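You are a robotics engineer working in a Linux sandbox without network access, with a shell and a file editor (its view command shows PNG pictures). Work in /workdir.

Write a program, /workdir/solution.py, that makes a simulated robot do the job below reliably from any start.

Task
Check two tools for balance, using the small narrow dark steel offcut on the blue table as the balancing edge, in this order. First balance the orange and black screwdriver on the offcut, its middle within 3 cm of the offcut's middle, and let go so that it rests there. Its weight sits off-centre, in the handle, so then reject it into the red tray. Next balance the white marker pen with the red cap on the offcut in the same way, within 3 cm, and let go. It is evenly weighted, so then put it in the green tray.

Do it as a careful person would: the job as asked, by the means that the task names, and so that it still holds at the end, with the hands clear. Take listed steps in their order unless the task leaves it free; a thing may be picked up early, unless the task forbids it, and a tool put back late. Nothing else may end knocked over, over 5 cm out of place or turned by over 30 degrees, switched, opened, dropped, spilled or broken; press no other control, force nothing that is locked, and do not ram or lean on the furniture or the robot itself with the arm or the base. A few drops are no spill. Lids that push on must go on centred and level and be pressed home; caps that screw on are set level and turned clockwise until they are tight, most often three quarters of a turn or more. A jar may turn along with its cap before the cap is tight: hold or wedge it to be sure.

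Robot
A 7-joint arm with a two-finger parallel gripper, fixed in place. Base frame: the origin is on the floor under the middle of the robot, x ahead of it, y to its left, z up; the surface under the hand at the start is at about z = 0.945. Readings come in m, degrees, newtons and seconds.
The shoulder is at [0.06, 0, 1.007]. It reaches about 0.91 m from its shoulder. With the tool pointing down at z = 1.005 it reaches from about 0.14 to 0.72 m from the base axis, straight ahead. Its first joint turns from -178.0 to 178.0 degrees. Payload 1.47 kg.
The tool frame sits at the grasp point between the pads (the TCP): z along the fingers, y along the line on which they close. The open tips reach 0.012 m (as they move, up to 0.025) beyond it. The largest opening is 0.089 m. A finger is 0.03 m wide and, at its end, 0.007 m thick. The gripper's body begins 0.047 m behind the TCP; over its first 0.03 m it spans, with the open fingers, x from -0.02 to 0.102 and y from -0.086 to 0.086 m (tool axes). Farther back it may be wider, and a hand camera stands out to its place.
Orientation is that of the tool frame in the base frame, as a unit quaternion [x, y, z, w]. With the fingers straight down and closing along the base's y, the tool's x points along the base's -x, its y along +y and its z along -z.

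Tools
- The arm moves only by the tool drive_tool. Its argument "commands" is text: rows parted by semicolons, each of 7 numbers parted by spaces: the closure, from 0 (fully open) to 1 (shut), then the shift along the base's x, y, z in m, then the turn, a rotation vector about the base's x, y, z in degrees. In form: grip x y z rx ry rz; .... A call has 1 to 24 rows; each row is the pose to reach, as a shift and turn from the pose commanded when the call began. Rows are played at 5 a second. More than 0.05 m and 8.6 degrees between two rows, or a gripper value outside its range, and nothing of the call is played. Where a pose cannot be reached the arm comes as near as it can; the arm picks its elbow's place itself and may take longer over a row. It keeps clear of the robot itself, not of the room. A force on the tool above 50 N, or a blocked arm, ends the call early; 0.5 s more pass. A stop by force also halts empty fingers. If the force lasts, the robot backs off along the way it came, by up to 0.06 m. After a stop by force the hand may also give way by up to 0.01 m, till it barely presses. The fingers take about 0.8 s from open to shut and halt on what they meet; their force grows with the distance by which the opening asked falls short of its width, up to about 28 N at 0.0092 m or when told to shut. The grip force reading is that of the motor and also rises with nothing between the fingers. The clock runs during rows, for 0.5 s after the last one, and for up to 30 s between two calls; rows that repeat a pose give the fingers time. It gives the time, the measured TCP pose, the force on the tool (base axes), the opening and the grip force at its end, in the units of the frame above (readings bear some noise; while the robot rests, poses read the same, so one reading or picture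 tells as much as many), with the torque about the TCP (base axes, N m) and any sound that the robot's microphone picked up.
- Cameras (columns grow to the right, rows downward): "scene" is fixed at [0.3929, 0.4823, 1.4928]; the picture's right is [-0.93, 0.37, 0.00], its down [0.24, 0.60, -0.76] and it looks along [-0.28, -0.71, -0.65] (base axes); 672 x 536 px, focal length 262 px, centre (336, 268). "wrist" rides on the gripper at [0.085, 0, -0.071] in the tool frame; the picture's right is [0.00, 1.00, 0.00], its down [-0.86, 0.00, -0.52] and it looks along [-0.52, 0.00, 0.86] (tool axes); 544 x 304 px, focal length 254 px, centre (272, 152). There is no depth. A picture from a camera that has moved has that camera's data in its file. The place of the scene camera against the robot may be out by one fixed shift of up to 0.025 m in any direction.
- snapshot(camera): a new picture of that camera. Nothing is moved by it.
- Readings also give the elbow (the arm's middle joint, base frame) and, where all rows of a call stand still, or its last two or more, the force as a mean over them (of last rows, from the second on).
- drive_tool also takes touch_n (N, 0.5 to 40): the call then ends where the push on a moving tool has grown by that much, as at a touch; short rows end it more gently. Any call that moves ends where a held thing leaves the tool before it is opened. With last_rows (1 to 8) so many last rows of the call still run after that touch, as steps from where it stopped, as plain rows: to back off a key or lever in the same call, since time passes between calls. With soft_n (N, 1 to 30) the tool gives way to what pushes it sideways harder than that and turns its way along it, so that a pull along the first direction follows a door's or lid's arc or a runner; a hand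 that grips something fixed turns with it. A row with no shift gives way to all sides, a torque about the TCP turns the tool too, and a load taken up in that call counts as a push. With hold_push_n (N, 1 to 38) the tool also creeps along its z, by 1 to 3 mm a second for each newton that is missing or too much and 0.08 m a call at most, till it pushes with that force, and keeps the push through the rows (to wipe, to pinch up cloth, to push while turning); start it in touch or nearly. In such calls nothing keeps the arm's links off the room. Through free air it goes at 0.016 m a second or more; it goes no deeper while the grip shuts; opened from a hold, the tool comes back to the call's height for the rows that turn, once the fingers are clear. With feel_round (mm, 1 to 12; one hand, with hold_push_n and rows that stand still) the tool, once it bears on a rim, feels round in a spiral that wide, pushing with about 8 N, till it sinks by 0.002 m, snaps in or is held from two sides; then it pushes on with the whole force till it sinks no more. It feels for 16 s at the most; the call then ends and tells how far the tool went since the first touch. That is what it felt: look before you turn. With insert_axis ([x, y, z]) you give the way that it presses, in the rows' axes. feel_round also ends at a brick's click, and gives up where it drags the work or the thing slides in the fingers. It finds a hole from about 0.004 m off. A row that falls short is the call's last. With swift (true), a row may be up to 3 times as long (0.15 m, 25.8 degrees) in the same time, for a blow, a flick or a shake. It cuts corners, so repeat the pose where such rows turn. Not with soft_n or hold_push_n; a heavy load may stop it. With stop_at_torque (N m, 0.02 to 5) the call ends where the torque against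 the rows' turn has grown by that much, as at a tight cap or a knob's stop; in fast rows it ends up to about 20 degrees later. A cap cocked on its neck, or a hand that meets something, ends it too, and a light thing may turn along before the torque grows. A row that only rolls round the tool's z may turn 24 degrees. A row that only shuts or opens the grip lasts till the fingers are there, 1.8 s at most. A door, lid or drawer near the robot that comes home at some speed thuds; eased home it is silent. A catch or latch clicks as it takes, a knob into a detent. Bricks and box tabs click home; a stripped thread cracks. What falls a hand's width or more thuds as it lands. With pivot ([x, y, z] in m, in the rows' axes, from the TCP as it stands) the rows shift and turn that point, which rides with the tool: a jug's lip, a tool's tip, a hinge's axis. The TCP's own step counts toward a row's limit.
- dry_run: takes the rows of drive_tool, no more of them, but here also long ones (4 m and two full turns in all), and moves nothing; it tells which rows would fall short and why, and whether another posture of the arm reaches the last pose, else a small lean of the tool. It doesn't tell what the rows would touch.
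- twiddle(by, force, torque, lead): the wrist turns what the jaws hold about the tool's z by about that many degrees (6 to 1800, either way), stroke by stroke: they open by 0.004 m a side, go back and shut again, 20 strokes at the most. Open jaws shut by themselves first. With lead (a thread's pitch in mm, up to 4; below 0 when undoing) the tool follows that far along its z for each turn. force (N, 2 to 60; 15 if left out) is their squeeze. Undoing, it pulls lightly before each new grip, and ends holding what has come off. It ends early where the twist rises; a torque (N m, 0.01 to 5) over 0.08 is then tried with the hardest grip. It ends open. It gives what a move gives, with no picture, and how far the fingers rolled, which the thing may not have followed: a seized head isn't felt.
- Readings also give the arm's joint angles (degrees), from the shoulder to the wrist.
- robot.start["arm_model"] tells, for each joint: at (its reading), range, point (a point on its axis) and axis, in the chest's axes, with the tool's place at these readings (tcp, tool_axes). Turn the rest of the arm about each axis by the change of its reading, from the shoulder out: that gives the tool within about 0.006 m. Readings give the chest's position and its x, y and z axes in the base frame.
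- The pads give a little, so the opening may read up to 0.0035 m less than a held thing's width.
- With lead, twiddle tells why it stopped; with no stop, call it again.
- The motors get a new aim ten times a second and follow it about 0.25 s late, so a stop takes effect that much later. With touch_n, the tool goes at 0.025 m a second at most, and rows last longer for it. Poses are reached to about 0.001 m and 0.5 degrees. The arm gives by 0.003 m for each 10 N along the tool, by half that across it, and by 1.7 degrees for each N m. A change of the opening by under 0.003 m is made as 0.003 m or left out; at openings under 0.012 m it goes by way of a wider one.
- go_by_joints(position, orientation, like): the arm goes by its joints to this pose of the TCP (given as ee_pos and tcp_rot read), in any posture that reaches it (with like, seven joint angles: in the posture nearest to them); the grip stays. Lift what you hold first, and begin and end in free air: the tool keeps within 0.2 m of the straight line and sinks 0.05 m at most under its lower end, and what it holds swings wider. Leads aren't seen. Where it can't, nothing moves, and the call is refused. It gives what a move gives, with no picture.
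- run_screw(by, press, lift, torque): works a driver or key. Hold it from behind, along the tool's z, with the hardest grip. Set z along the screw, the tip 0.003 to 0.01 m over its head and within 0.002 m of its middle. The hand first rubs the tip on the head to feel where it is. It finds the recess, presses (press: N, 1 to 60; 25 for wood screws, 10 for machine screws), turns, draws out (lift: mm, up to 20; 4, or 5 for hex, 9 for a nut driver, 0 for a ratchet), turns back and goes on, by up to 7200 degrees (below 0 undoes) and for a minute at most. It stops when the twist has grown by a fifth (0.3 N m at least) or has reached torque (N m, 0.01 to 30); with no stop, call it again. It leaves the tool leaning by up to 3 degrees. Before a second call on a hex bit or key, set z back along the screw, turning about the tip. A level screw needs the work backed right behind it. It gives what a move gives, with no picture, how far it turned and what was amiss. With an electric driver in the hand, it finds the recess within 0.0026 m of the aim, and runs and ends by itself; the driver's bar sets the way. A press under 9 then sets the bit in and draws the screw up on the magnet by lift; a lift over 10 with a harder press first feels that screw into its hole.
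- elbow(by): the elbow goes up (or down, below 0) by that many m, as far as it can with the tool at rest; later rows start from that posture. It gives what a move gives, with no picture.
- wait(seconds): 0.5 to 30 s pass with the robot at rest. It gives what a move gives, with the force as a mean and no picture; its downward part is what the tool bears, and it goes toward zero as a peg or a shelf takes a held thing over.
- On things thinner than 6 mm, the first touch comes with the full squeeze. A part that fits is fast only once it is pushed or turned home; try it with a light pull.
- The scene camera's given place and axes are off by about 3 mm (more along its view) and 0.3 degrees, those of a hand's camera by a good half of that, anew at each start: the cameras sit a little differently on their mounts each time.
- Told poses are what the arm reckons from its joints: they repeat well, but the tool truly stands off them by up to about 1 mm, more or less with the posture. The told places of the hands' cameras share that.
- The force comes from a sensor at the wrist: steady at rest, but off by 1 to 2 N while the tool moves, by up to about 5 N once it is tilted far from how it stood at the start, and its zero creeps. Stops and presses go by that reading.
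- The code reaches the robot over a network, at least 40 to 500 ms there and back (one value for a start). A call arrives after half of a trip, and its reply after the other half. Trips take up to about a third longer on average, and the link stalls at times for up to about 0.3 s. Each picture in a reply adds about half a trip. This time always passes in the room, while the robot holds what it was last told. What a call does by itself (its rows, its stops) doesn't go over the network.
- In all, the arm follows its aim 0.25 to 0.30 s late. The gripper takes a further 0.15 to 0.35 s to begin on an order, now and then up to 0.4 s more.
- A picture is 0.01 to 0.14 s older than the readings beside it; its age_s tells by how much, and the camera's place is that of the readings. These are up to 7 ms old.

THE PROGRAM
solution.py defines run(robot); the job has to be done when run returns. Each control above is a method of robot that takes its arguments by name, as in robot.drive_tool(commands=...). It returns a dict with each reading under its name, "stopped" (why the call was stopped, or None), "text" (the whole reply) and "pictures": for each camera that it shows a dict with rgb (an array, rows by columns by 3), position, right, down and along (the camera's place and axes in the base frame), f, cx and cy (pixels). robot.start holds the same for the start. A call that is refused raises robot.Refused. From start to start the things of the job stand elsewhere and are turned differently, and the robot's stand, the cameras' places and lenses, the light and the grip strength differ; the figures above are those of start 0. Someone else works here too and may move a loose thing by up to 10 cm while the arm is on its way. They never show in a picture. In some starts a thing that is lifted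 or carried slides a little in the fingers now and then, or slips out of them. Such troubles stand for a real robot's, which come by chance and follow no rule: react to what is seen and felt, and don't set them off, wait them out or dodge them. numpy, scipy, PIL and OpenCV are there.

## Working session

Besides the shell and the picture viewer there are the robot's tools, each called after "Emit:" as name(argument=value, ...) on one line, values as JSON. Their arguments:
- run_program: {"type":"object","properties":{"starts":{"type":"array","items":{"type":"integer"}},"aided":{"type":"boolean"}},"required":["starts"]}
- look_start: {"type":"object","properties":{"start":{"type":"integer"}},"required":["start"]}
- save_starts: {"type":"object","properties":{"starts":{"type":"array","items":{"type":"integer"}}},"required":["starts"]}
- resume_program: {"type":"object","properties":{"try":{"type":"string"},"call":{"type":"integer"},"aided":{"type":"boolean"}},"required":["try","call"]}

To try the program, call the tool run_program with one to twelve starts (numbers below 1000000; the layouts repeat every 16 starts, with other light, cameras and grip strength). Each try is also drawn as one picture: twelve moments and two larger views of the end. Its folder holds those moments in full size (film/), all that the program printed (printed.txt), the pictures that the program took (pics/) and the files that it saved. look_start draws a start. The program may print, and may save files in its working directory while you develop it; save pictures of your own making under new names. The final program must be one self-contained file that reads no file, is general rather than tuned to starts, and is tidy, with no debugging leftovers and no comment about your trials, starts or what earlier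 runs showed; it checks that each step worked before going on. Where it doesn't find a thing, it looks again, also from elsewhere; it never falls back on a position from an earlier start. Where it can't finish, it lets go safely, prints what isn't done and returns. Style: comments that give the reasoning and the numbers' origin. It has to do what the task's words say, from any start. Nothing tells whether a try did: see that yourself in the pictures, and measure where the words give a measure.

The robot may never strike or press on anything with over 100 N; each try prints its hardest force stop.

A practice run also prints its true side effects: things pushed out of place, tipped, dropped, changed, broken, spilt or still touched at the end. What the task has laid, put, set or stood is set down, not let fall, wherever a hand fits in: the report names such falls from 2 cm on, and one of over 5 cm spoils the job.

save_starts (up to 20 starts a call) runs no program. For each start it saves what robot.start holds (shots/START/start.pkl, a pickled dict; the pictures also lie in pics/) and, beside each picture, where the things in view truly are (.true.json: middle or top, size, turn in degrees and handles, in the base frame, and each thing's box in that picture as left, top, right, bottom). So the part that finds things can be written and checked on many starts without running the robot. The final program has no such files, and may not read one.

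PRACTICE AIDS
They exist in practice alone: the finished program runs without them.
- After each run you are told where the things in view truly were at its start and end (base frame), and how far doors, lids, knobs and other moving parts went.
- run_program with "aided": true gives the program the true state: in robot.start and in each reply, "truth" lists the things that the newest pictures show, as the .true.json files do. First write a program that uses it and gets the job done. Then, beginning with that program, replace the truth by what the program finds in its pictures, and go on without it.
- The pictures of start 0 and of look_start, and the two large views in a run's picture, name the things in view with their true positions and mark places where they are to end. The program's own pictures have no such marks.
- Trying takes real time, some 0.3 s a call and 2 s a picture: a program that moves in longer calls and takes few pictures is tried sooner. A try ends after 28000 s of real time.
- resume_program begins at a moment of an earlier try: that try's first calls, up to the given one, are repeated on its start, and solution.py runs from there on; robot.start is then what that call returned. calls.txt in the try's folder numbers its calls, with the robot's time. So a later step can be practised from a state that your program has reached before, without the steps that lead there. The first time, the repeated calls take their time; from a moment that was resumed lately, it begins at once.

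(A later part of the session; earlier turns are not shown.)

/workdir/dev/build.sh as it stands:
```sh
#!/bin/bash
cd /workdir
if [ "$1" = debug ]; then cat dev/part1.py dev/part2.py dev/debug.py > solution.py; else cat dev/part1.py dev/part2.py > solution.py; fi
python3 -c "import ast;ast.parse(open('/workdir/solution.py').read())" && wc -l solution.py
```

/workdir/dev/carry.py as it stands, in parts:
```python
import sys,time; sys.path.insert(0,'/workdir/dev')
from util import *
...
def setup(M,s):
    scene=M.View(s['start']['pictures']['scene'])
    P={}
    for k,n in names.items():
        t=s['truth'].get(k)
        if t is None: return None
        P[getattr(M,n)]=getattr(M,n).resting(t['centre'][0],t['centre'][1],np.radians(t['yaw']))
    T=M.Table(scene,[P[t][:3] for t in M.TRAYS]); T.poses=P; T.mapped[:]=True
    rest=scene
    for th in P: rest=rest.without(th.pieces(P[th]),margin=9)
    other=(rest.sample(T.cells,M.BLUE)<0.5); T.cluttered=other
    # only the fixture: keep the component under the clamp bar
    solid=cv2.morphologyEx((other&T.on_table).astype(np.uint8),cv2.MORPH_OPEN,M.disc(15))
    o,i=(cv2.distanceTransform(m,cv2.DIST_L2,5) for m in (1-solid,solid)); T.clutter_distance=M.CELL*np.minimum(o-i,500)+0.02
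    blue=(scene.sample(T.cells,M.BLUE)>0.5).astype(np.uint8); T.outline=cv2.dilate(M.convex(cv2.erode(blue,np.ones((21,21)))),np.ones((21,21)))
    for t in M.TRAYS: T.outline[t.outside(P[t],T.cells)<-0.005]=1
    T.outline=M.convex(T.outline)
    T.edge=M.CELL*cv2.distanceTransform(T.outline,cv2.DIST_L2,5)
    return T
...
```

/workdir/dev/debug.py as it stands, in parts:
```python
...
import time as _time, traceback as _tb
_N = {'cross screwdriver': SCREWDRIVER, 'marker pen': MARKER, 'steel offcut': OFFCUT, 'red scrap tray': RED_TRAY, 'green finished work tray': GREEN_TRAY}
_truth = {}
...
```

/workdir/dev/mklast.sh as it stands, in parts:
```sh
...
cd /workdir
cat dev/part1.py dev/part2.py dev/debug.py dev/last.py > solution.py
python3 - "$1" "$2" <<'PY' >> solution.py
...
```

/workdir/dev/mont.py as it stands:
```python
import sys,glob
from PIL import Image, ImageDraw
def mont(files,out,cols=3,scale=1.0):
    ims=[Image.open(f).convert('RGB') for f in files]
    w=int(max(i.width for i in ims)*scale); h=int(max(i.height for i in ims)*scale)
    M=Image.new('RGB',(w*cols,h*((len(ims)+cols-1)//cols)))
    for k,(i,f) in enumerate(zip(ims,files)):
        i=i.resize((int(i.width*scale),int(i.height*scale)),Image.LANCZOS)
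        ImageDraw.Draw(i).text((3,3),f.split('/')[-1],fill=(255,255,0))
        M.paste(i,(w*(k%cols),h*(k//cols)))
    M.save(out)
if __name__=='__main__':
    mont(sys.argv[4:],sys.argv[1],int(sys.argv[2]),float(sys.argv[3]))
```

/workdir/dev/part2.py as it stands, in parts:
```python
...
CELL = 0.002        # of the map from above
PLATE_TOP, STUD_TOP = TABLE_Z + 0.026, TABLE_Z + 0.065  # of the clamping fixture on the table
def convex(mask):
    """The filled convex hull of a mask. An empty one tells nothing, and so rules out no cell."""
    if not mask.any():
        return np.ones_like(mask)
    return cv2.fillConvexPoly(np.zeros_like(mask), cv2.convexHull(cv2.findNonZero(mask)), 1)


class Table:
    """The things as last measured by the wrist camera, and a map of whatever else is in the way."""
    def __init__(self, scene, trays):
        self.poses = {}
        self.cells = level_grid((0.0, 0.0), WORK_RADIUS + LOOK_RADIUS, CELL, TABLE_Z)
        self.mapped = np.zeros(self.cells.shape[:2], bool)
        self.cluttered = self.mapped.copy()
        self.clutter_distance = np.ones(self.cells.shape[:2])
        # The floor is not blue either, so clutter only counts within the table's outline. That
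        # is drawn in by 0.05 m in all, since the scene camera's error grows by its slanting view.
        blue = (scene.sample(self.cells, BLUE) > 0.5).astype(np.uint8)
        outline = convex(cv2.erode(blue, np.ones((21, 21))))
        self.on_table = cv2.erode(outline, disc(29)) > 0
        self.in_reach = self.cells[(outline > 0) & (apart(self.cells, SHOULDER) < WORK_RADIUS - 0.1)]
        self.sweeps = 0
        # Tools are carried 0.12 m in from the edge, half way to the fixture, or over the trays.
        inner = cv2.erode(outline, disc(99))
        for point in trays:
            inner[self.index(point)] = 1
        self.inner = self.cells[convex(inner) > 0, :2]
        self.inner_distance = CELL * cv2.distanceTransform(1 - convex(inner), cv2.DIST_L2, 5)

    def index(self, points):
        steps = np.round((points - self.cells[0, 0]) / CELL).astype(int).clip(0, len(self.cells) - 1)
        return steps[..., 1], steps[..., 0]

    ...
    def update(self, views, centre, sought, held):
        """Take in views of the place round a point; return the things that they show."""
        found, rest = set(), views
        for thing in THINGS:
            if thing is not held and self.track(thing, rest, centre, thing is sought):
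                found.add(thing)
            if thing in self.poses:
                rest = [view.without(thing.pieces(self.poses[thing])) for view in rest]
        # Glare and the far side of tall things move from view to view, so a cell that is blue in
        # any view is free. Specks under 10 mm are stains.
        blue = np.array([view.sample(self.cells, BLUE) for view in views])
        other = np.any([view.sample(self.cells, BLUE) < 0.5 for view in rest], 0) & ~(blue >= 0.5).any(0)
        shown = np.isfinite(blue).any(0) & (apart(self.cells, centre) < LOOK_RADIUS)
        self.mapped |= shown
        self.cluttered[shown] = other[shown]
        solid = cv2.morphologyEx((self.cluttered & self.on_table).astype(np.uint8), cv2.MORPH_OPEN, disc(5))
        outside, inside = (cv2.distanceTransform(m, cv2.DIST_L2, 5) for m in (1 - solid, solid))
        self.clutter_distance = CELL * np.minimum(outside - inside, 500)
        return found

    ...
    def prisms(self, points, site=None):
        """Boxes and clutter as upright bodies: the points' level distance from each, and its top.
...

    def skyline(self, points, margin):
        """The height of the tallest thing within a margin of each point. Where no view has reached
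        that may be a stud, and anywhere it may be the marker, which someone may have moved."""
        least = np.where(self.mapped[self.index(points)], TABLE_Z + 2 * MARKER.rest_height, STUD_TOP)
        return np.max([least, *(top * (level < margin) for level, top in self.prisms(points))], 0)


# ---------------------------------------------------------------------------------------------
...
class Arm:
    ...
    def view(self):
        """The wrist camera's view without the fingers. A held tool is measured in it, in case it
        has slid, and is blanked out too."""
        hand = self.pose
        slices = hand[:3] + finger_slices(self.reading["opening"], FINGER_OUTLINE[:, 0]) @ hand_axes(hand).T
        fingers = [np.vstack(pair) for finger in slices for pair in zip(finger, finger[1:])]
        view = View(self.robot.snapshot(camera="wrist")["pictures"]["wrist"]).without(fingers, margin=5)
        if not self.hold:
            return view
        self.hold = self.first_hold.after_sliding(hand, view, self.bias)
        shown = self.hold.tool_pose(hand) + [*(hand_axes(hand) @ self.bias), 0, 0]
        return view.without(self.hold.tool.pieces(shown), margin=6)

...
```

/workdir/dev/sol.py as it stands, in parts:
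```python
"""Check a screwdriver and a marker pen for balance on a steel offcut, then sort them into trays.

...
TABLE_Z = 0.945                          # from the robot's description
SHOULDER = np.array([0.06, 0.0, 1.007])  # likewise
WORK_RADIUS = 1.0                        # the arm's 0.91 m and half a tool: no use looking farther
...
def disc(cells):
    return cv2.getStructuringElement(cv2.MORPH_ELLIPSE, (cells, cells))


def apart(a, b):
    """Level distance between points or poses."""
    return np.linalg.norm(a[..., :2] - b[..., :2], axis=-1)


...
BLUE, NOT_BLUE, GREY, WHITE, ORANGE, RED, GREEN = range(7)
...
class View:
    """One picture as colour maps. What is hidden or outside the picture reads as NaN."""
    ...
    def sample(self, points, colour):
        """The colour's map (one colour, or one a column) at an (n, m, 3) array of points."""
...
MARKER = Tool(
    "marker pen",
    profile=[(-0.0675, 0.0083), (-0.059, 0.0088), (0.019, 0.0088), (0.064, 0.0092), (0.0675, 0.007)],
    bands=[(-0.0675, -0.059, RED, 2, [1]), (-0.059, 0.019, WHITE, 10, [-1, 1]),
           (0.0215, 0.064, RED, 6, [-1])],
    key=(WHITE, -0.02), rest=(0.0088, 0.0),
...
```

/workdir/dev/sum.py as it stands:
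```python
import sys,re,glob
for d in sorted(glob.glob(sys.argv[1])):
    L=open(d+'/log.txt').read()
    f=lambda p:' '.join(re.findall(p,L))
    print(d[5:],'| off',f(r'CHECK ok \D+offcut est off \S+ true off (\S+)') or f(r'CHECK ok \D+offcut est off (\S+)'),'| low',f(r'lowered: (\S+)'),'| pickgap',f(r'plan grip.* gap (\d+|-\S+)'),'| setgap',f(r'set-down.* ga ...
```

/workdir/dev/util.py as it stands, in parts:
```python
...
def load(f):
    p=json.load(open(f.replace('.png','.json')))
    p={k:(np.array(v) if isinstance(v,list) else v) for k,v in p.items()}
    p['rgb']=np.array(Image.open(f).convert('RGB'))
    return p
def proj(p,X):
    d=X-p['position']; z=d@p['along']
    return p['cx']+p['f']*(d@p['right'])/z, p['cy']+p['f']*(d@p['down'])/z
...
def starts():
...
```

View /tmp/maps.png

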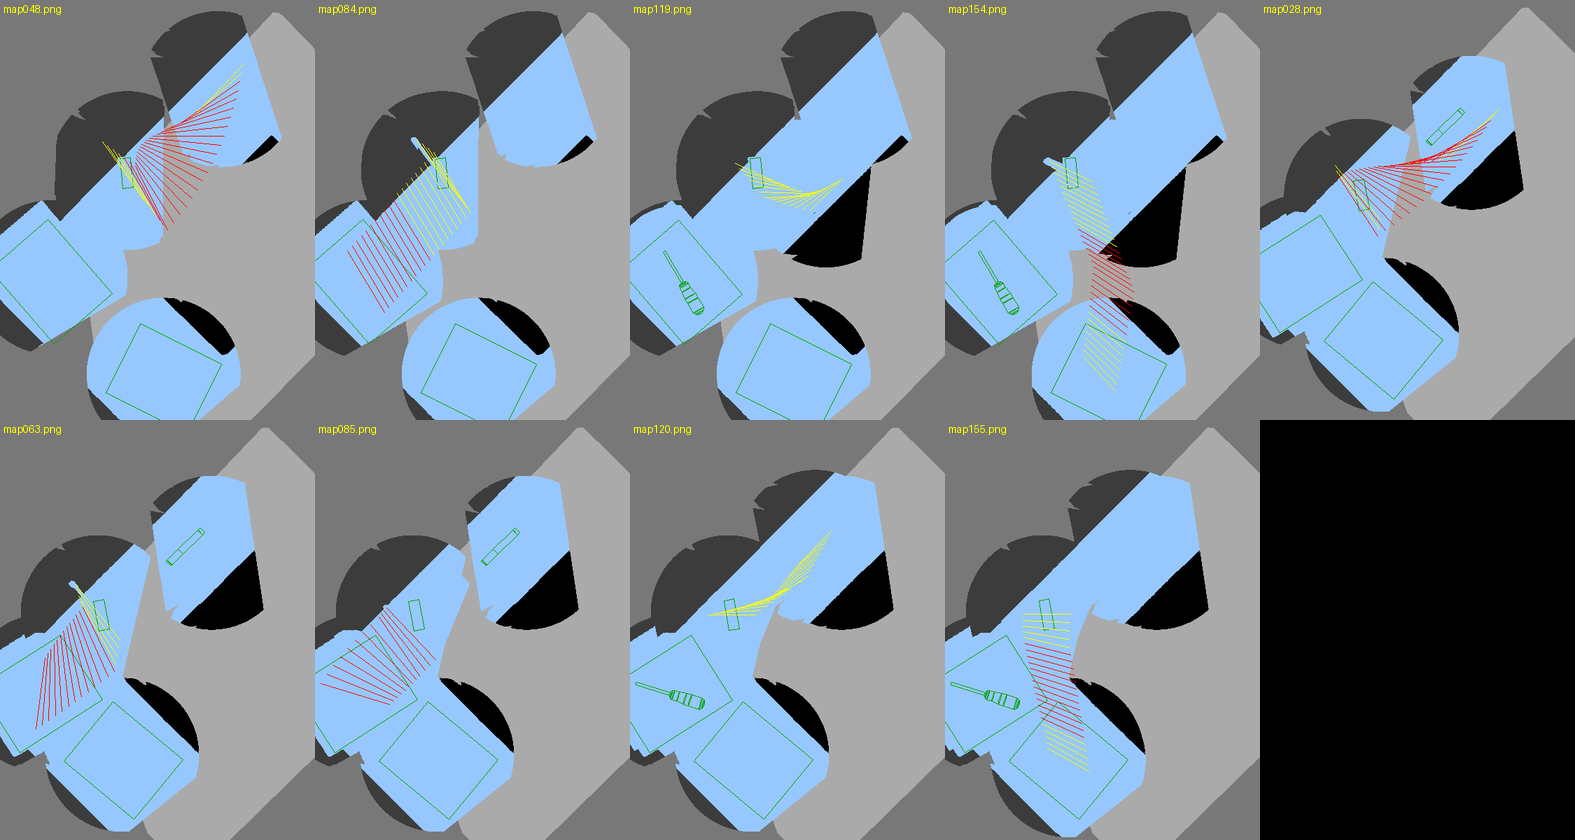

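```bash
cd /workdir && python3 - <<'E'
f='dev/part2.py'; s=open(f).read()
def rep(a,b):
    global s
    assert s.count(a)==1,(s.count(a),a); s=s.replace(a,b)
rep('''        blue = (scene.sample(self.cells, BLUE) > 0.5).astype(np.uint8)
        outline = convex(cv2.erode(blue, np.ones((21, 21))))
''','''        bare = cv2.erode((scene.sample(self.cells, BLUE) > 0.5).astype(np.uint8), np.ones((21, 21)))
        outline = convex(bare)
''')
rep('''        self.sweeps = 0
''','''        self.sweeps = 0
        # A stud is far from any bare table. Going 0.06 m out from such places covers that error.
        studded = cv2.dilate(1 - cv2.dilate(bare, disc(61)), disc(61))
        self.unmapped_top = np.where(studded, STUD_TOP, PLATE_TOP)
''')
rep('''        outside, inside = (cv2.distanceTransform(m, cv2.DIST_L2, 5) for m in (1 - solid, solid))
        self.clutter_distance = CELL * np.minimum(outside - inside, 500)
''','''        # Where the map ends within clutter, that is no edge of it.
        outside, inside = (cv2.distanceTransform(m, cv2.DIST_L2, 5) for m in (1 - solid, solid | ~self.mapped))
        self.clutter_distance = CELL * np.minimum(outside - inside * solid, 500)
''')
a=s.find('    def skyline('); e='self.prisms(points))], 0)\n'; b=s.find(e,a)+len(e)
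s=s[:a]+'''    def skyline(self, points, margin):
        """The height of the tallest thing within a margin of each point. Off the map that may be
        the fixture, and anywhere it may be the marker, which someone may have moved."""
        at = self.index(points)
        least = np.where(self.mapped[at], TABLE_Z + 2 * MARKER.rest_height, self.unmapped_top[at])
        return np.max([least, *(top * (level < margin) for level, top in self.prisms(points))], 0)
'''+s[b:]
open(f,'w').write(s)
E
cat dev/part1.py dev/part2.py > dev/sol.py; awk 'length>110' dev/sol.py
cat > /tmp/stud.py <<'E'
import sys,time; sys.path.insert(0,'/workdir/dev')
from util import *
import sol as N
tiles=[]; out=[]
for s in starts():
    scene=N.View(s['start']['pictures']['scene']); t0=time.process_time(); T=N.Table(scene,[]); t0=time.process_time()-t0
    things=[t for c in ('wrist','scene') for t in json.load(open(f"/workdir/shots/{s['n']}/pics/000_{c}.true.json"))['things']]
    d=N.CELL*cv2.distanceTransform((T.unmapped_top>0.98).astype(np.uint8),cv2.DIST_L2,5)
    nuts=[np.array(t['centre']) for t in things if 'nut' in t['name'] or 'clamp bar' in t['name']]
    out.append('%d:%s'%(s['n'],'%.0f'%min(1e3*d[T.index(p)] for p in nuts) if nuts else '-'))
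    if s['n']<16:
        im=np.where((T.unmapped_top>0.98)[...,None],np.uint8([90,90,90]),np.uint8([150,200,255])).copy()
        for p in nuts: cv2.circle(im,tuple(int(v) for v in T.index(p)[::-1]),8,(255,255,0),-1)
        for k,t in s['truth'].items():
            if k in('cross screwdriver','marker pen','steel offcut'): cv2.circle(im,tuple(int(v) for v in T.index(np.array(t['centre']))[::-1]),8,(255,0,0),-1)
        tiles.append(cv2.resize(im[250:900,660:1160][::-1],None,fx=.4,fy=.4))
print(' '.join(out),t0)
while len(tiles)%8: tiles.append(tiles[0]*0)
Image.fromarray(np.vstack([np.hstack(tiles[i:i+8]) for i in range(0,len(tiles),8)])).save('/tmp/stud.png')
E
python3 /tmp/stud.py
```

```text
        outside, inside = (cv2.distanceTransform(m, cv2.DIST_L2, 5) for m in (1 - solid, solid | ~self.mapped))
0:114 1:140 2:123 3:132 4:- 5:- 7:- 8:123 9:124 10:112 11:132 12:- 13:118 14:110 15:- 16:119 17:148 18:134 19:120 82:- 84:119 98:115 100:119 114:- 116:- 130:- 132:- 146:- 148:- 162:128 164:119 178:114 180:120 194:- 196:108 0.4508725759999983
```

View /tmp/stud.png

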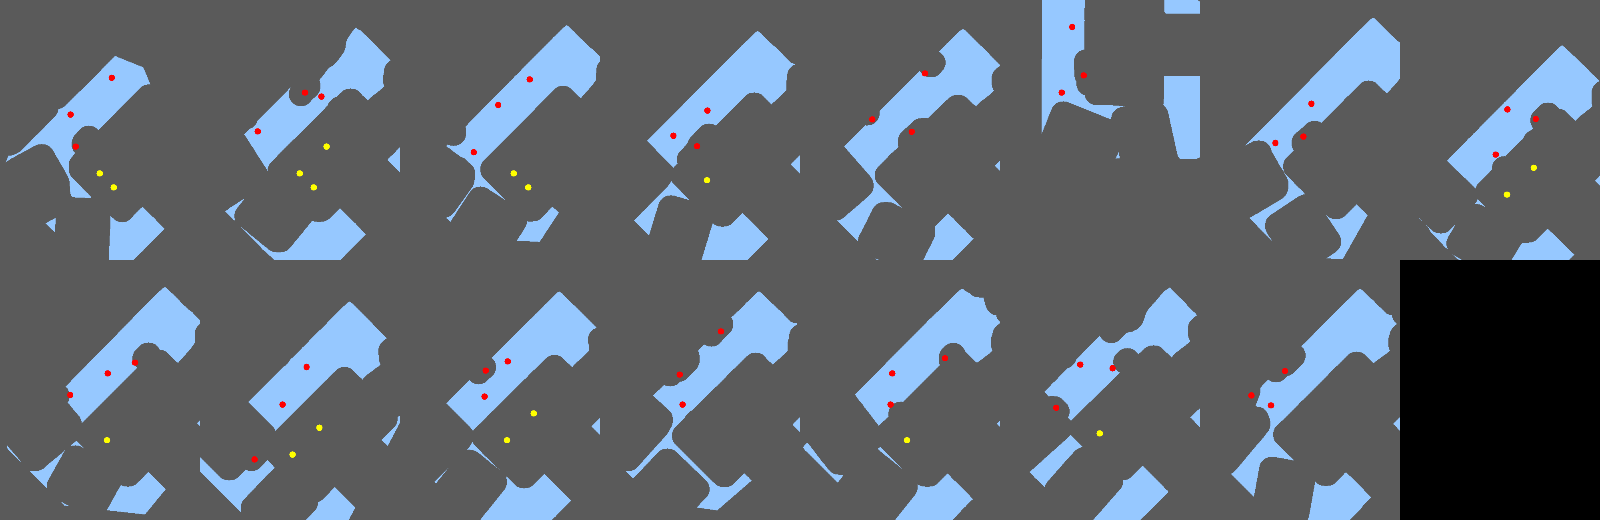

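```bash
cd /workdir && python3 - <<'E'
f='dev/part2.py'; s=open(f).read()
def rep(a,b):
    global s
    assert s.count(a)==1,(s.count(a),a); s=s.replace(a,b)
rep('''        # A stud is far from any bare table. Going 0.06 m out from such places covers that error.
        studded = cv2.dilate(1 - cv2.dilate(bare, disc(61)), disc(61))
        self.unmapped_top = np.where(studded, STUD_TOP, PLATE_TOP)
''','''        # For all that error, no stud can stand within 0.02 m of what looks blue in its picture.
        self.unmapped_top = np.where(cv2.dilate(bare, disc(41)), PLATE_TOP, STUD_TOP)
''')
rep('''        # Where the map ends within clutter, that is no edge of it.
        outside, inside = (cv2.distanceTransform(m, cv2.DIST_L2, 5) for m in (1 - solid, solid | ~self.mapped))
        self.clutter_distance = CELL * np.minimum(outside - inside * solid, 500)
''','''        outside = cv2.distanceTransform(1 - solid, cv2.DIST_L2, 5)
        inside = cv2.distanceTransform(solid | ~self.mapped, cv2.DIST_L2, 5)  # it may go on off the map
        self.clutter_distance = CELL * np.minimum(np.where(solid, -inside, outside), 500)
''')
open(f,'w').write(s)
E
cat dev/part1.py dev/part2.py > dev/sol.py; awk 'length>110' dev/sol.py; python3 /tmp/stud.py; dev/build.sh debug
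```

```text
0:74 1:101 2:84 3:92 4:- 5:- 7:- 8:83 9:82 10:71 11:92 12:- 13:78 14:69 15:- 16:80 17:108 18:95 19:81 82:- 84:78 98:76 100:80 114:- 116:- 130:- 132:- 146:- 148:- 162:88 164:80 178:74 180:81 194:- 196:69 0.36330119900000035
1276 solution.py
```

Emit:
run_program(starts=[20,17,18,19,26,28,37,40], aided=true)

```text
start 20: the program ran to its end; ended at 273 s after 153 calls; force stops 0; side effects: none; picture: runs/046_start20/film.png
truly, at the start (base frame, m): cross screwdriver middle [0.725, 0.211, 0.96], turned -135.0 degrees; steel offcut middle [0.461, -0.018, 0.95], turned 95.0 degrees; red scrap tray middle [0.243, -0.328, 0.975], turned -49.0 degrees; marker pen middle [0.658, -0.08, 0.954], turned -135.0 degrees; green finished work tray middle [0.565, -0.604, 0.965], turned 153.0 degrees; flange nut middle [0.634, -0.322, 0.99], turned -135.0 degrees; flange nut middle [0.704, -0.393, 0.99], turned -135.0 degrees; clamp bar middle [0.767, -0.189, 0.978], turned -135.0 degrees; steel coupon middle [0.775, -0.198, 0.971], turned -135.0 degrees
truly, at the end (base frame, m): cross screwdriver middle [0.246, -0.328, 0.964], turned 121.0 degrees; steel offcut middle [0.462, -0.018, 0.95], turned 95.0 degrees; red scrap tray middle [0.243, -0.328, 0.975], turned -49.0 degrees; marker pen middle [0.542, -0.588, 0.958], turned 134.0 degrees; green finished work tray middle [0.565, -0.604, 0.965], turned 153.0 degrees; flange nut middle [0.634, -0.322, 0.99], turned -135.0 degrees; flange nut middle [0.704, -0.393, 0.99], turned -135.0 degrees; clamp bar middle [0.767, -0.189, 0.978], turned -135.0 degrees; steel clamping fixture middle [0.802, -0.225, 0.976], turned -135.0 degrees; steel coupon middle [0.828, -0.251, 0.971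], turned -135.0 degrees
truly, parts that move: cover glass drawer slides from 0 (shut) to 82 (open) mm: -0 at the start, -0 to -0 on the way, -0 at the end

start 17: the program ran to its end; ended at 271 s after 171 calls; force stops 0; side effects: none; picture: runs/046_start17/film.png
truly, at the start (base frame, m): cross screwdriver middle [0.706, 0.095, 0.96], turned -135.0 degrees; steel offcut middle [0.388, -0.078, 0.95], turned 100.0 degrees; red scrap tray middle [0.214, -0.302, 0.975], turned 33.0 degrees; marker pen middle [0.625, 0.116, 0.954], turned -135.0 degrees; green finished work tray middle [0.451, -0.492, 0.965], turned -39.0 degrees; flange nut middle [0.598, -0.287, 0.99], turned -135.0 degrees; flange nut middle [0.669, -0.358, 0.99], turned -135.0 degrees; clamp bar middle [0.731, -0.154, 0.978], turned -135.0 degrees; steel coupon middle [0.74, -0.163, 0.971], turned -135.0 degrees
truly, at the end (base frame, m): cross screwdriver middle [0.214, -0.301, 0.964], turned 84.0 degrees; steel offcut middle [0.388, -0.078, 0.95], turned 100.0 degrees; red scrap tray middle [0.214, -0.302, 0.975], turned 33.0 degrees; marker pen middle [0.451, -0.492, 0.958], turned 151.0 degrees; green finished work tray middle [0.451, -0.492, 0.965], turned -39.0 degrees; flange nut middle [0.598, -0.287, 0.99], turned -135.0 degrees; flange nut middle [0.669, -0.358, 0.99], turned -135.0 degrees; clamp bar middle [0.731, -0.154, 0.978], turned -135.0 degrees; steel coupon middle [0.74, -0.163, 0.971], turned -135.0 degrees; steel clamping fixture middle [0.767, -0.189, 0.976], turned -135.0 degrees; steel coupon middle [0.793, -0.216, 0.971], turned -135.0 degrees; clamp bar middle [0.802, -0.225, 0.978], turned -135.0 degrees
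truly, parts that move: cover glass drawer slides from 0 (shut) to 82 (open) mm: -0 at the start, -0 to -0 on the way, -0 at the end
screwdriver to offcut: the screwdriver has moved

start 18: the program ran to its end; ended at 228 s after 152 calls; force stops 0; side effects: none; picture: runs/046_start18/film.png
truly, at the start (base frame, m): cross screwdriver middle [0.747, 0.182, 0.96], turned -135.0 degrees; steel offcut middle [0.469, -0.182, 0.95], turned 0.0 degrees; red scrap tray middle [0.278, -0.315, 0.975], turned -36.0 degrees; marker pen middle [0.59, 0.055, 0.954], turned -135.0 degrees; green finished work tray middle [0.535, -0.539, 0.965], turned -33.0 degrees; flange nut middle [0.669, -0.287, 0.99], turned -135.0 degrees
truly, at the end (base frame, m): cross screwdriver middle [0.275, -0.315, 0.964], turned 154.0 degrees; steel offcut middle [0.469, -0.181, 0.95], turned 0.0 degrees; red scrap tray middle [0.278, -0.315, 0.975], turned -36.0 degrees; marker pen middle [0.529, -0.54, 0.958], turned -73.0 degrees; green finished work tray middle [0.535, -0.539, 0.965], turned -33.0 degrees; flange nut middle [0.669, -0.287, 0.99], turned -135.0 degrees; flange nut middle [0.74, -0.358, 0.99], turned -135.0 degrees; clamp bar middle [0.802, -0.154, 0.978], turned -135.0 degrees

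start 19: the program ran to its end; ended at 261 s after 169 calls; force stops 0; side effects: none; picture: runs/046_start19/film.png
truly, at the start (base frame, m): cross screwdriver middle [0.584, -0.151, 0.96], turned -135.0 degrees; steel offcut middle [0.636, 0.027, 0.95], turned -7.0 degrees; red scrap tray middle [0.269, -0.339, 0.975], turned -135.0 degrees; marker pen middle [0.466, -0.101, 0.954], turned -135.0 degrees; green finished work tray middle [0.504, -0.585, 0.965], turned -107.0 degrees; flange nut middle [0.634, -0.322, 0.99], turned -135.0 degrees
truly, at the end (base frame, m): cross screwdriver middle [0.268, -0.339, 0.964], turned 175.0 degrees; steel offcut middle [0.636, 0.028, 0.95], turned -7.0 degrees; red scrap tray middle [0.269, -0.339, 0.975], turned -135.0 degrees; marker pen middle [0.504, -0.58, 0.958], turned 133.0 degrees; green finished work tray middle [0.504, -0.585, 0.965], turned -107.0 degrees; flange nut middle [0.634, -0.322, 0.99], turned -135.0 degrees; flange nut middle [0.704, -0.393, 0.99], turned -135.0 degrees; clamp bar middle [0.767, -0.189, 0.978], turned -135.0 degrees
screwdriver to offcut: the screwdriver has moved

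start 26: the program ran to its end; ended at 306 s after 173 calls; force stops 0; side effects: none; picture: runs/046_start26/film.png
truly, at the start (base frame, m): cross screwdriver middle [0.513, -0.143, 0.96], turned -135.0 degrees; steel offcut middle [0.373, -0.417, 0.95], turned -133.0 degrees; red scrap tray middle [0.258, -0.329, 0.975], turned -135.0 degrees; marker pen middle [0.631, 0.045, 0.954], turned -135.0 degrees; green finished work tray middle [0.477, -0.643, 0.965], turned -134.0 degrees; flange nut middle [0.563, -0.393, 0.99], turned -135.0 degrees
truly, at the end (base frame, m): cross screwdriver middle [0.258, -0.327, 0.964], turned 35.0 degrees; steel offcut middle [0.373, -0.417, 0.95], turned -133.0 degrees; red scrap tray middle [0.258, -0.329, 0.975], turned -135.0 degrees; marker pen middle [0.477, -0.641, 0.958], turned 126.0 degrees; green finished work tray middle [0.477, -0.643, 0.965], turned -134.0 degrees; flange nut middle [0.563, -0.393, 0.99], turned -135.0 degrees; flange nut middle [0.634, -0.464, 0.99], turned -135.0 degrees
screwdriver to offcut: the screwdriver has moved

start 28: the program ran to its end; ended at 251 s after 171 calls; force stops 0; side effects: none; picture: runs/046_start28/film.png
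truly, at the start (base frame, m): cross screwdriver middle [0.498, 0.006, 0.96], turned -135.0 degrees; steel offcut middle [0.513, -0.143, 0.95], turned -46.0 degrees; red scrap tray middle [0.26, -0.286, 0.975], turned -132.0 degrees; marker pen middle [0.703, 0.222, 0.954], turned -135.0 degrees; green finished work tray middle [0.449, -0.562, 0.965], turned 136.0 degrees
truly, at the end (base frame, m): cross screwdriver middle [0.26, -0.286, 0.964], turned 178.0 degrees; steel offcut middle [0.513, -0.143, 0.95], turned -46.0 degrees; red scrap tray middle [0.26, -0.286, 0.975], turned -132.0 degrees; marker pen middle [0.451, -0.56, 0.958], turned 126.0 degrees; green finished work tray middle [0.449, -0.562, 0.965], turned 136.0 degrees; flange nut middle [0.634, -0.322, 0.99], turned -135.0 degrees
marker pen to offcut: the marker pen has moved

start 37: the program ran to its end; ended at 253 s after 172 calls; force stops 0; side effects: none; picture: runs/046_start37/film.png
truly, at the start (base frame, m): cross screwdriver middle [0.518, 0.202, 0.96], turned -90.0 degrees; steel offcut middle [0.409, 0.116, 0.95], turned 143.0 degrees; red scrap tray middle [0.506, -0.113, 0.975], turned 158.0 degrees; marker pen middle [0.46, 0.444, 0.954], turned -90.0 degrees; green finished work tray middle [0.82, -0.097, 0.965], turned -77.0 degrees
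truly, at the end (base frame, m): cross screwdriver middle [0.506, -0.119, 0.962], turned 171.0 degrees; steel offcut middle [0.409, 0.115, 0.95], turned 142.0 degrees; red scrap tray middle [0.506, -0.113, 0.975], turned 158.0 degrees; marker pen middle [0.82, -0.098, 0.958], turned 173.0 degrees; green finished work tray middle [0.82, -0.097, 0.965], turned -77.0 degrees; flange nut middle [0.676, 0.17, 0.99], turned -90.0 degrees; flange nut middle [0.776, 0.17, 0.99], turned -90.0 degrees
screwdriver to offcut: the screwdriver has moved

start 40: the program ran to its end; ended at 294 s after 168 calls; force stops 0; side effects: none; picture: runs/046_start40/film.png
truly, at the start (base frame, m): cross screwdriver middle [0.778, -0.017, 0.96], turned -135.0 degrees; steel offcut middle [0.578, -0.194, 0.95], turned -69.0 degrees; red scrap tray middle [0.27, -0.389, 0.975], turned -44.0 degrees; marker pen middle [0.636, 0.032, 0.954], turned -135.0 degrees; green finished work tray middle [0.506, -0.619, 0.965], turned -32.0 degrees; flange nut middle [0.634, -0.393, 0.99], turned -135.0 degrees
truly, at the end (base frame, m): cross screwdriver middle [0.271, -0.392, 0.964], turned -84.0 degrees; steel offcut middle [0.579, -0.194, 0.95], turned -69.0 degrees; red scrap tray middle [0.27, -0.389, 0.975], turned -44.0 degrees; marker pen middle [0.507, -0.618, 0.958], turned 127.0 degrees; green finished work tray middle [0.506, -0.619, 0.965], turned -32.0 degrees
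truly, parts that move: cover glass drawer slides from 0 (shut) to 82 (open) mm: -0 at the start, -0 to -0 on the way, -0 at the end
marker pen to offcut: the marker pen has moved
```

```bash
cd /workdir && python3 dev/sum.py 'runs/046_*' | cut -c1-200; grep -h "carry" runs/046_start{20,17,26}/log.txt | cut -c13-140; python3 dev/mont.py /tmp/maps.png 8 0.44 runs/046_*/map*.png
```

```text
046_start17 | off 15.3 2.2 | low -0.4 0.3 -0.2 3.2 | pickgap 23 7 55 88 64 | setgap 65 24 70 49 | grips -0.015 0.022 -0.015 0.000 0.000 | F  |  
046_start18 | off 17.0 4.1 | low 1.8 0.3 0.2 -0.7 | pickgap 78 50 118 60 | setgap 13 34 44 44 | grips -0.015 -0.015 0.000 0.000 | F  |  
046_start19 | off 13.4 2.2 | low -0.1 0.1 -0.1 0.3 | pickgap 8 12 78 96 72 | setgap 43 24 81 43 | grips 0.022 -0.015 -0.015 0.000 0.000 | F  |  
046_start20 | off 18.4 6.4 | low 0.9 0.5 0.0 0.7 | pickgap 124 181 4 176 | setgap 183 34 125 30 | grips -0.015 -0.015 0.000 0.000 | F  |  
046_start26 | off 11.7 9.5 | low 0.4 0.8 -0.3 1.7 | pickgap 57 19 4 87 4 | setgap 4 27 5 36 | grips -0.047 -0.047 -0.047 0.000 0.000 | F  |  
046_start28 | off 15.0 2.2 | low -0.3 0.6 0.4 2.3 | pickgap 87 56 318 250 57 | setgap 10 24 57 49 | grips -0.015 -0.015 0.000 0.000 0.000 | F  |  
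046_start37 | off 15.8 1.0 | low 1.1 0.4 -0.2 0.4 | pickgap 12 73 18 54 14 | setgap 20 34 37 36 | grips 0.022 -0.015 -0.015 0.000 0.000 | F  |  
046_start40 | off 14.8 1.0 | low 1.1 0.2 -0.3 -0.1 | pickgap 7 24 118 110 21 | setgap 12 33 22 39 | grips -0.015 -0.015 0.000 0.000 0.000 | F  |  
carry 31 39 39 39 42 42 42 42 42 41 47 47 47 47 47 47 47 47 47 47 47 45 39 39 39
carry 39 39 39 39 39 39 39 39 39 39 39 48 63 78 81 81 81 81 81 81 81 81 81
carry 21 29 29 29 29 29 29 29 29 29 29 29 29
carry 29 29 29 29 29 29 29 31 46 61 76 77 77 77 77 77 77 62 46 51 51 51 52 52 52 52 52 52 52 52 52
carry 41 53 64 76 76 76 76 76 76 76 76 76 76 83 84 84 84 84 84 83 76 76
carry 39 39 39 39 48 63 78 81 81 81 81 81 81 81 81 81 81 81
carry 22 29 29 29 29 29 29 29 29 29 29 29 29 37 37 37 37 29 29
carry 29 29 29 37 37 52 67 76 76 76 76 76 63 63 63 52 52 52 52 52 52 52 52 52
carry 42 53 64 64 64 67 67 67 71 71 71 71 72 80 95 103 106 106 106 106 106 106 105 104 89 74 66 67 67 76 76 76 67 67 67 67
carry 50 60 71 81 91 101 106 106 106 106 106 106 106 106 106
carry 22 29 29 29 29 29 29 29 29 29 29 30 38 38 38 38 38 38 38 38 38 38 38 38 38 38 38 37 37 37 37 37
carry 30 36 36 36 36 51 51 51 51 51 52 52 52 52 52 52 52 52
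```

View /tmp/maps.png

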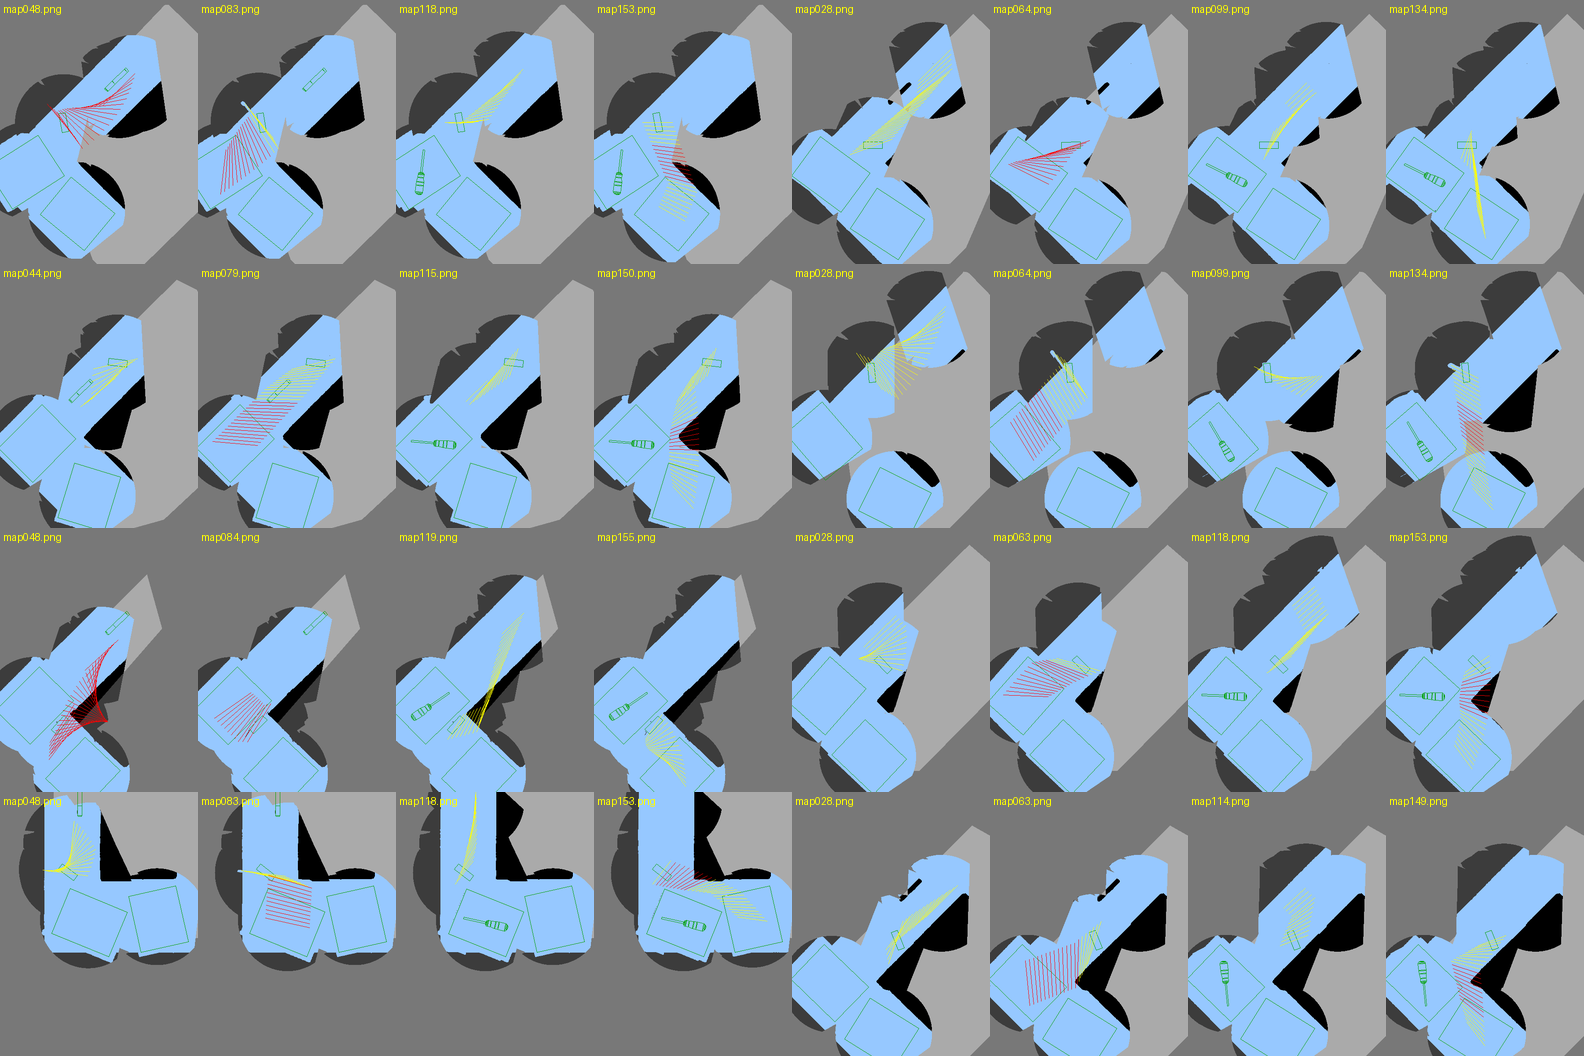

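View /workdir/runs/046_start26/pics/000_scene.png

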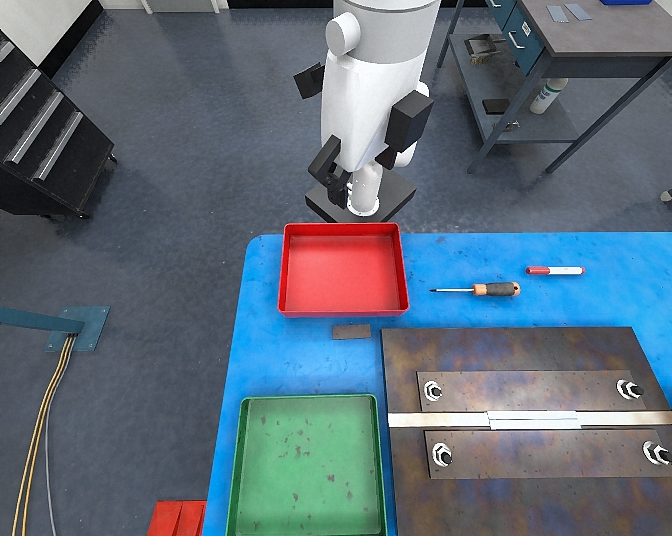

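```bash
cd /workdir && sed -n 14,66p dev/part2.py
```

```text
    """The filled convex hull of a mask. An empty one tells nothing, and so rules out no cell."""
    if not mask.any():
        return np.ones_like(mask)
    return cv2.fillConvexPoly(np.zeros_like(mask), cv2.convexHull(cv2.findNonZero(mask)), 1)


class Table:
    """The things as last measured by the wrist camera, and a map of whatever else is in the way."""

    def __init__(self, scene, trays):
        self.poses = {}
        self.cells = level_grid((0.0, 0.0), WORK_RADIUS + LOOK_RADIUS, CELL, TABLE_Z)
        self.mapped = np.zeros(self.cells.shape[:2], bool)
        self.cluttered = self.mapped.copy()
        self.clutter_distance = np.ones(self.cells.shape[:2])
        # The floor is not blue either, so clutter only counts within the table's outline. That
        # is drawn in by 0.05 m in all, since the scene camera's error grows by its slanting view.
        bare = cv2.erode((scene.sample(self.cells, BLUE) > 0.5).astype(np.uint8), np.ones((21, 21)))
        outline = convex(bare)
        self.on_table = cv2.erode(outline, disc(29)) > 0
        self.in_reach = self.cells[(outline > 0) & (apart(self.cells, SHOULDER) < WORK_RADIUS - 0.1)]
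        self.sweeps = 0
        # For all that error, no stud can stand within 0.02 m of what looks blue in its picture.
        self.unmapped_top = np.where(cv2.dilate(bare, disc(41)), PLATE_TOP, STUD_TOP)
        # Tools are carried 0.12 m in from the edge, half way to the fixture, or over the trays.
        inner = cv2.erode(outline, disc(99))
        for point in trays:
            inner[self.index(point)] = 1
        self.inner = self.cells[convex(inner) > 0, :2]
        self.inner_distance = CELL * cv2.distanceTransform(1 - convex(inner), cv2.DIST_L2, 5)

    def index(self, points):
        steps = np.round((points - self.cells[0, 0]) / CELL).astype(int).clip(0, len(self.cells) - 1)
        return steps[..., 1], steps[..., 0]

    def over_floor(self, points):
        return self.cluttered[self.index(points)] & ~self.on_table[self.index(points)]

    def inland(self, pose):
        """The nearest pose from which a tool that slips would not fall or roll off the table."""
        return np.array([*self.inner[apart(self.inner, pose).argmin()], *pose[2:]])

    def sweep(self):
        """Points to look at so as to see all of the table, right up to its edges: the middle of its
        part in each square of 0.15 m, which fits well within a view. Each sweep has other squares."""
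        self.sweeps += 1
        corners = (self.in_reach[:, :2] + 0.06 * self.sweeps) // 0.15
        squares = corners @ [100, 1]
        points = np.array([self.in_reach[squares == square].mean(0) for square in np.unique(squares)])
        return points[np.argsort(azimuth(points))]

    def update(self, views, centre, sought, held):
        """Take in views of the place round a point; return the things that they show."""
```

```bash
cd /workdir && python3 - <<'E'
f='dev/part2.py'; s=open(f).read()
a=s.find("        # The floor is not blue either"); e="        inner = cv2.erode(outline, disc(99))\n"; b=s.find(e)+len(e)
s=s[:a]+'''        bare = cv2.erode((scene.sample(self.cells, BLUE) > 0.5).astype(np.uint8), np.ones((21, 21)))
        self.in_reach = self.cells[(convex(bare) > 0) & (apart(self.cells, SHOULDER) < WORK_RADIUS - 0.1)]
        self.sweeps = 0
        # The floor is not blue either, so clutter only counts within the table's outline. That
        # takes in all behind the blue as seen from the robot, for the fixture may hide the rest.
        # It is drawn in by 0.05 m in all, since the scene camera's error grows by its slanting view.
        doubled = cv2.getRotationMatrix2D((len(bare) / 2,) * 2, 0, 2)
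        outline = convex(bare | cv2.warpAffine(bare, doubled, bare.shape))
        self.on_table = cv2.erode(outline, disc(29)) > 0
        # For all that error, no stud can stand within 0.02 m of what looks blue in its picture.
        self.unmapped_top = np.where(cv2.dilate(bare, disc(41)), PLATE_TOP, STUD_TOP)
        # Tools are carried 0.12 m in from the edge, half way to the fixture, or over the trays.
        inner = cv2.erode(outline, disc(99))
'''+s[b:]
open(f,'w').write(s)
E
cat dev/part1.py dev/part2.py > dev/sol.py; awk 'length>110' dev/sol.py
cat > /tmp/outl.py <<'E'
import sys,time; sys.path.insert(0,'/workdir/dev')
from util import *
import sol as N
tiles=[]
fs=['/workdir/runs/046_start26']+sorted(glob.glob('/workdir/runs/039_*'))+sorted(glob.glob('/workdir/runs/040_*'))[:11]
for d in fs:
    scene=N.View(load(d+'/pics/000_scene.png')); T=N.Table(scene,[])
    p=load(d+'/pics/000_scene.png'); x,y=proj(p,T.cells); im=cv2.remap(p['rgb'],x.astype('f4'),y.astype('f4'),cv2.INTER_LINEAR)
    for m,c in ((T.on_table,(255,255,0)),(T.inner_distance==0,(255,0,255))):
        cv2.drawContours(im,cv2.findContours(m.astype(np.uint8),cv2.RETR_EXTERNAL,cv2.CHAIN_APPROX_SIMPLE)[0],-1,c,4)
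    t=cv2.resize(im[150:900,610:1160][::-1],None,fx=.36,fy=.36,interpolation=cv2.INTER_AREA); cv2.putText(t,d.split('start')[1],(3,15),0,.5,(255,255,255),1); tiles.append(t)
while len(tiles)%8: tiles.append(tiles[0]*0)
Image.fromarray(np.vstack([np.hstack(tiles[i:i+8]) for i in range(0,len(tiles),8)])).save('/tmp/outl.png')
E
python3 /tmp/outl.py
```

```text
(no output)
```

View /tmp/outl.png

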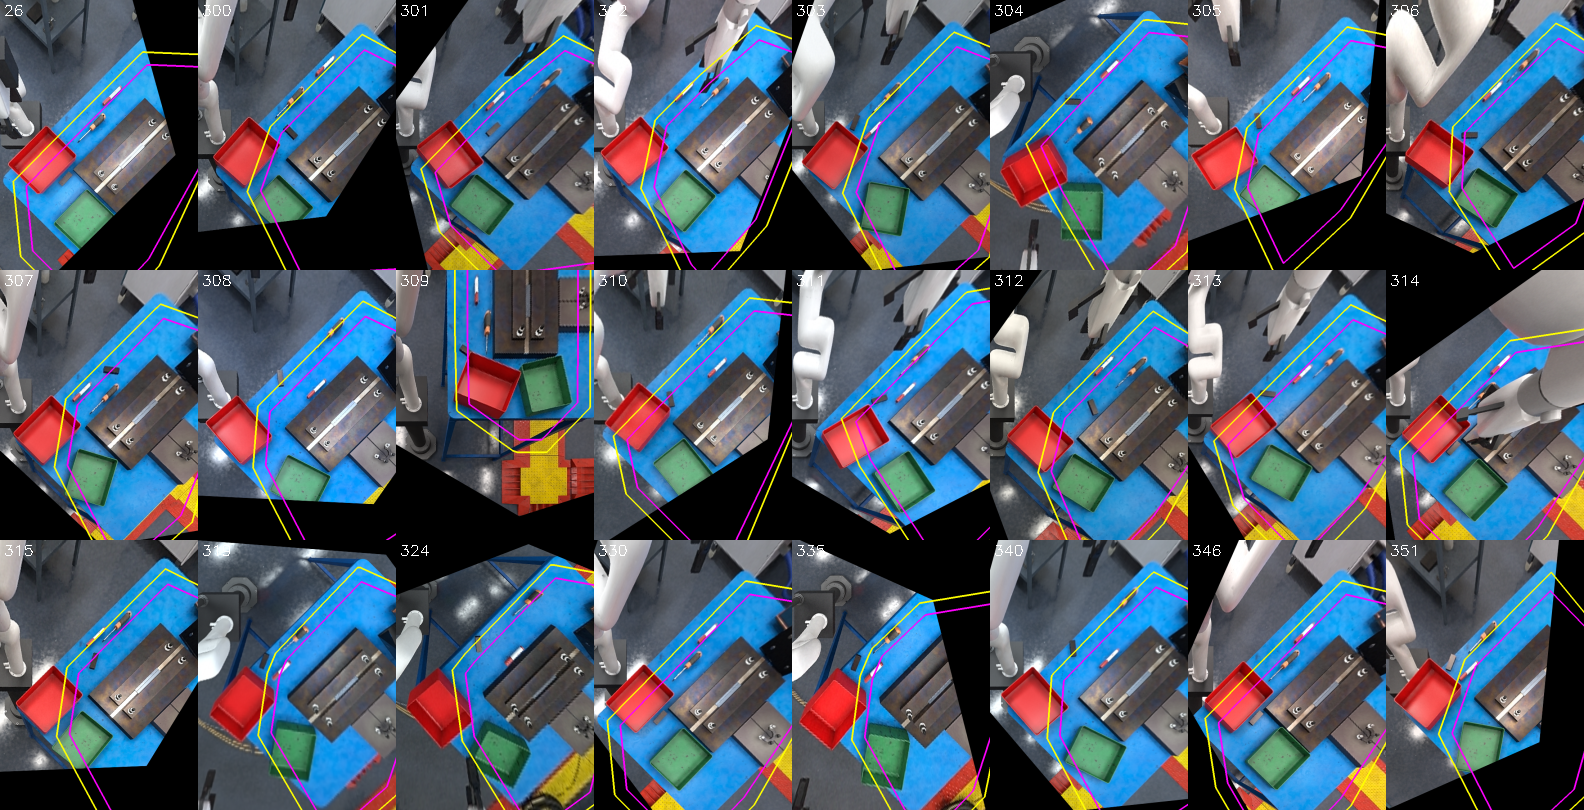

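```bash
cd /workdir && dev/build.sh && cp solution.py dev/final_d.py && cp solution.py dev/final_a.py && md5sum solution.py && python3 -m pyflakes solution.py 2>&1 | head; diff dev/final_c.py solution.py | grep -c '^[<>]'
```

```text
1175 solution.py
29aa051cfe8e6baf84edd263ec8e9b7c  solution.py
python3.13: No module named pyflakes
95
```

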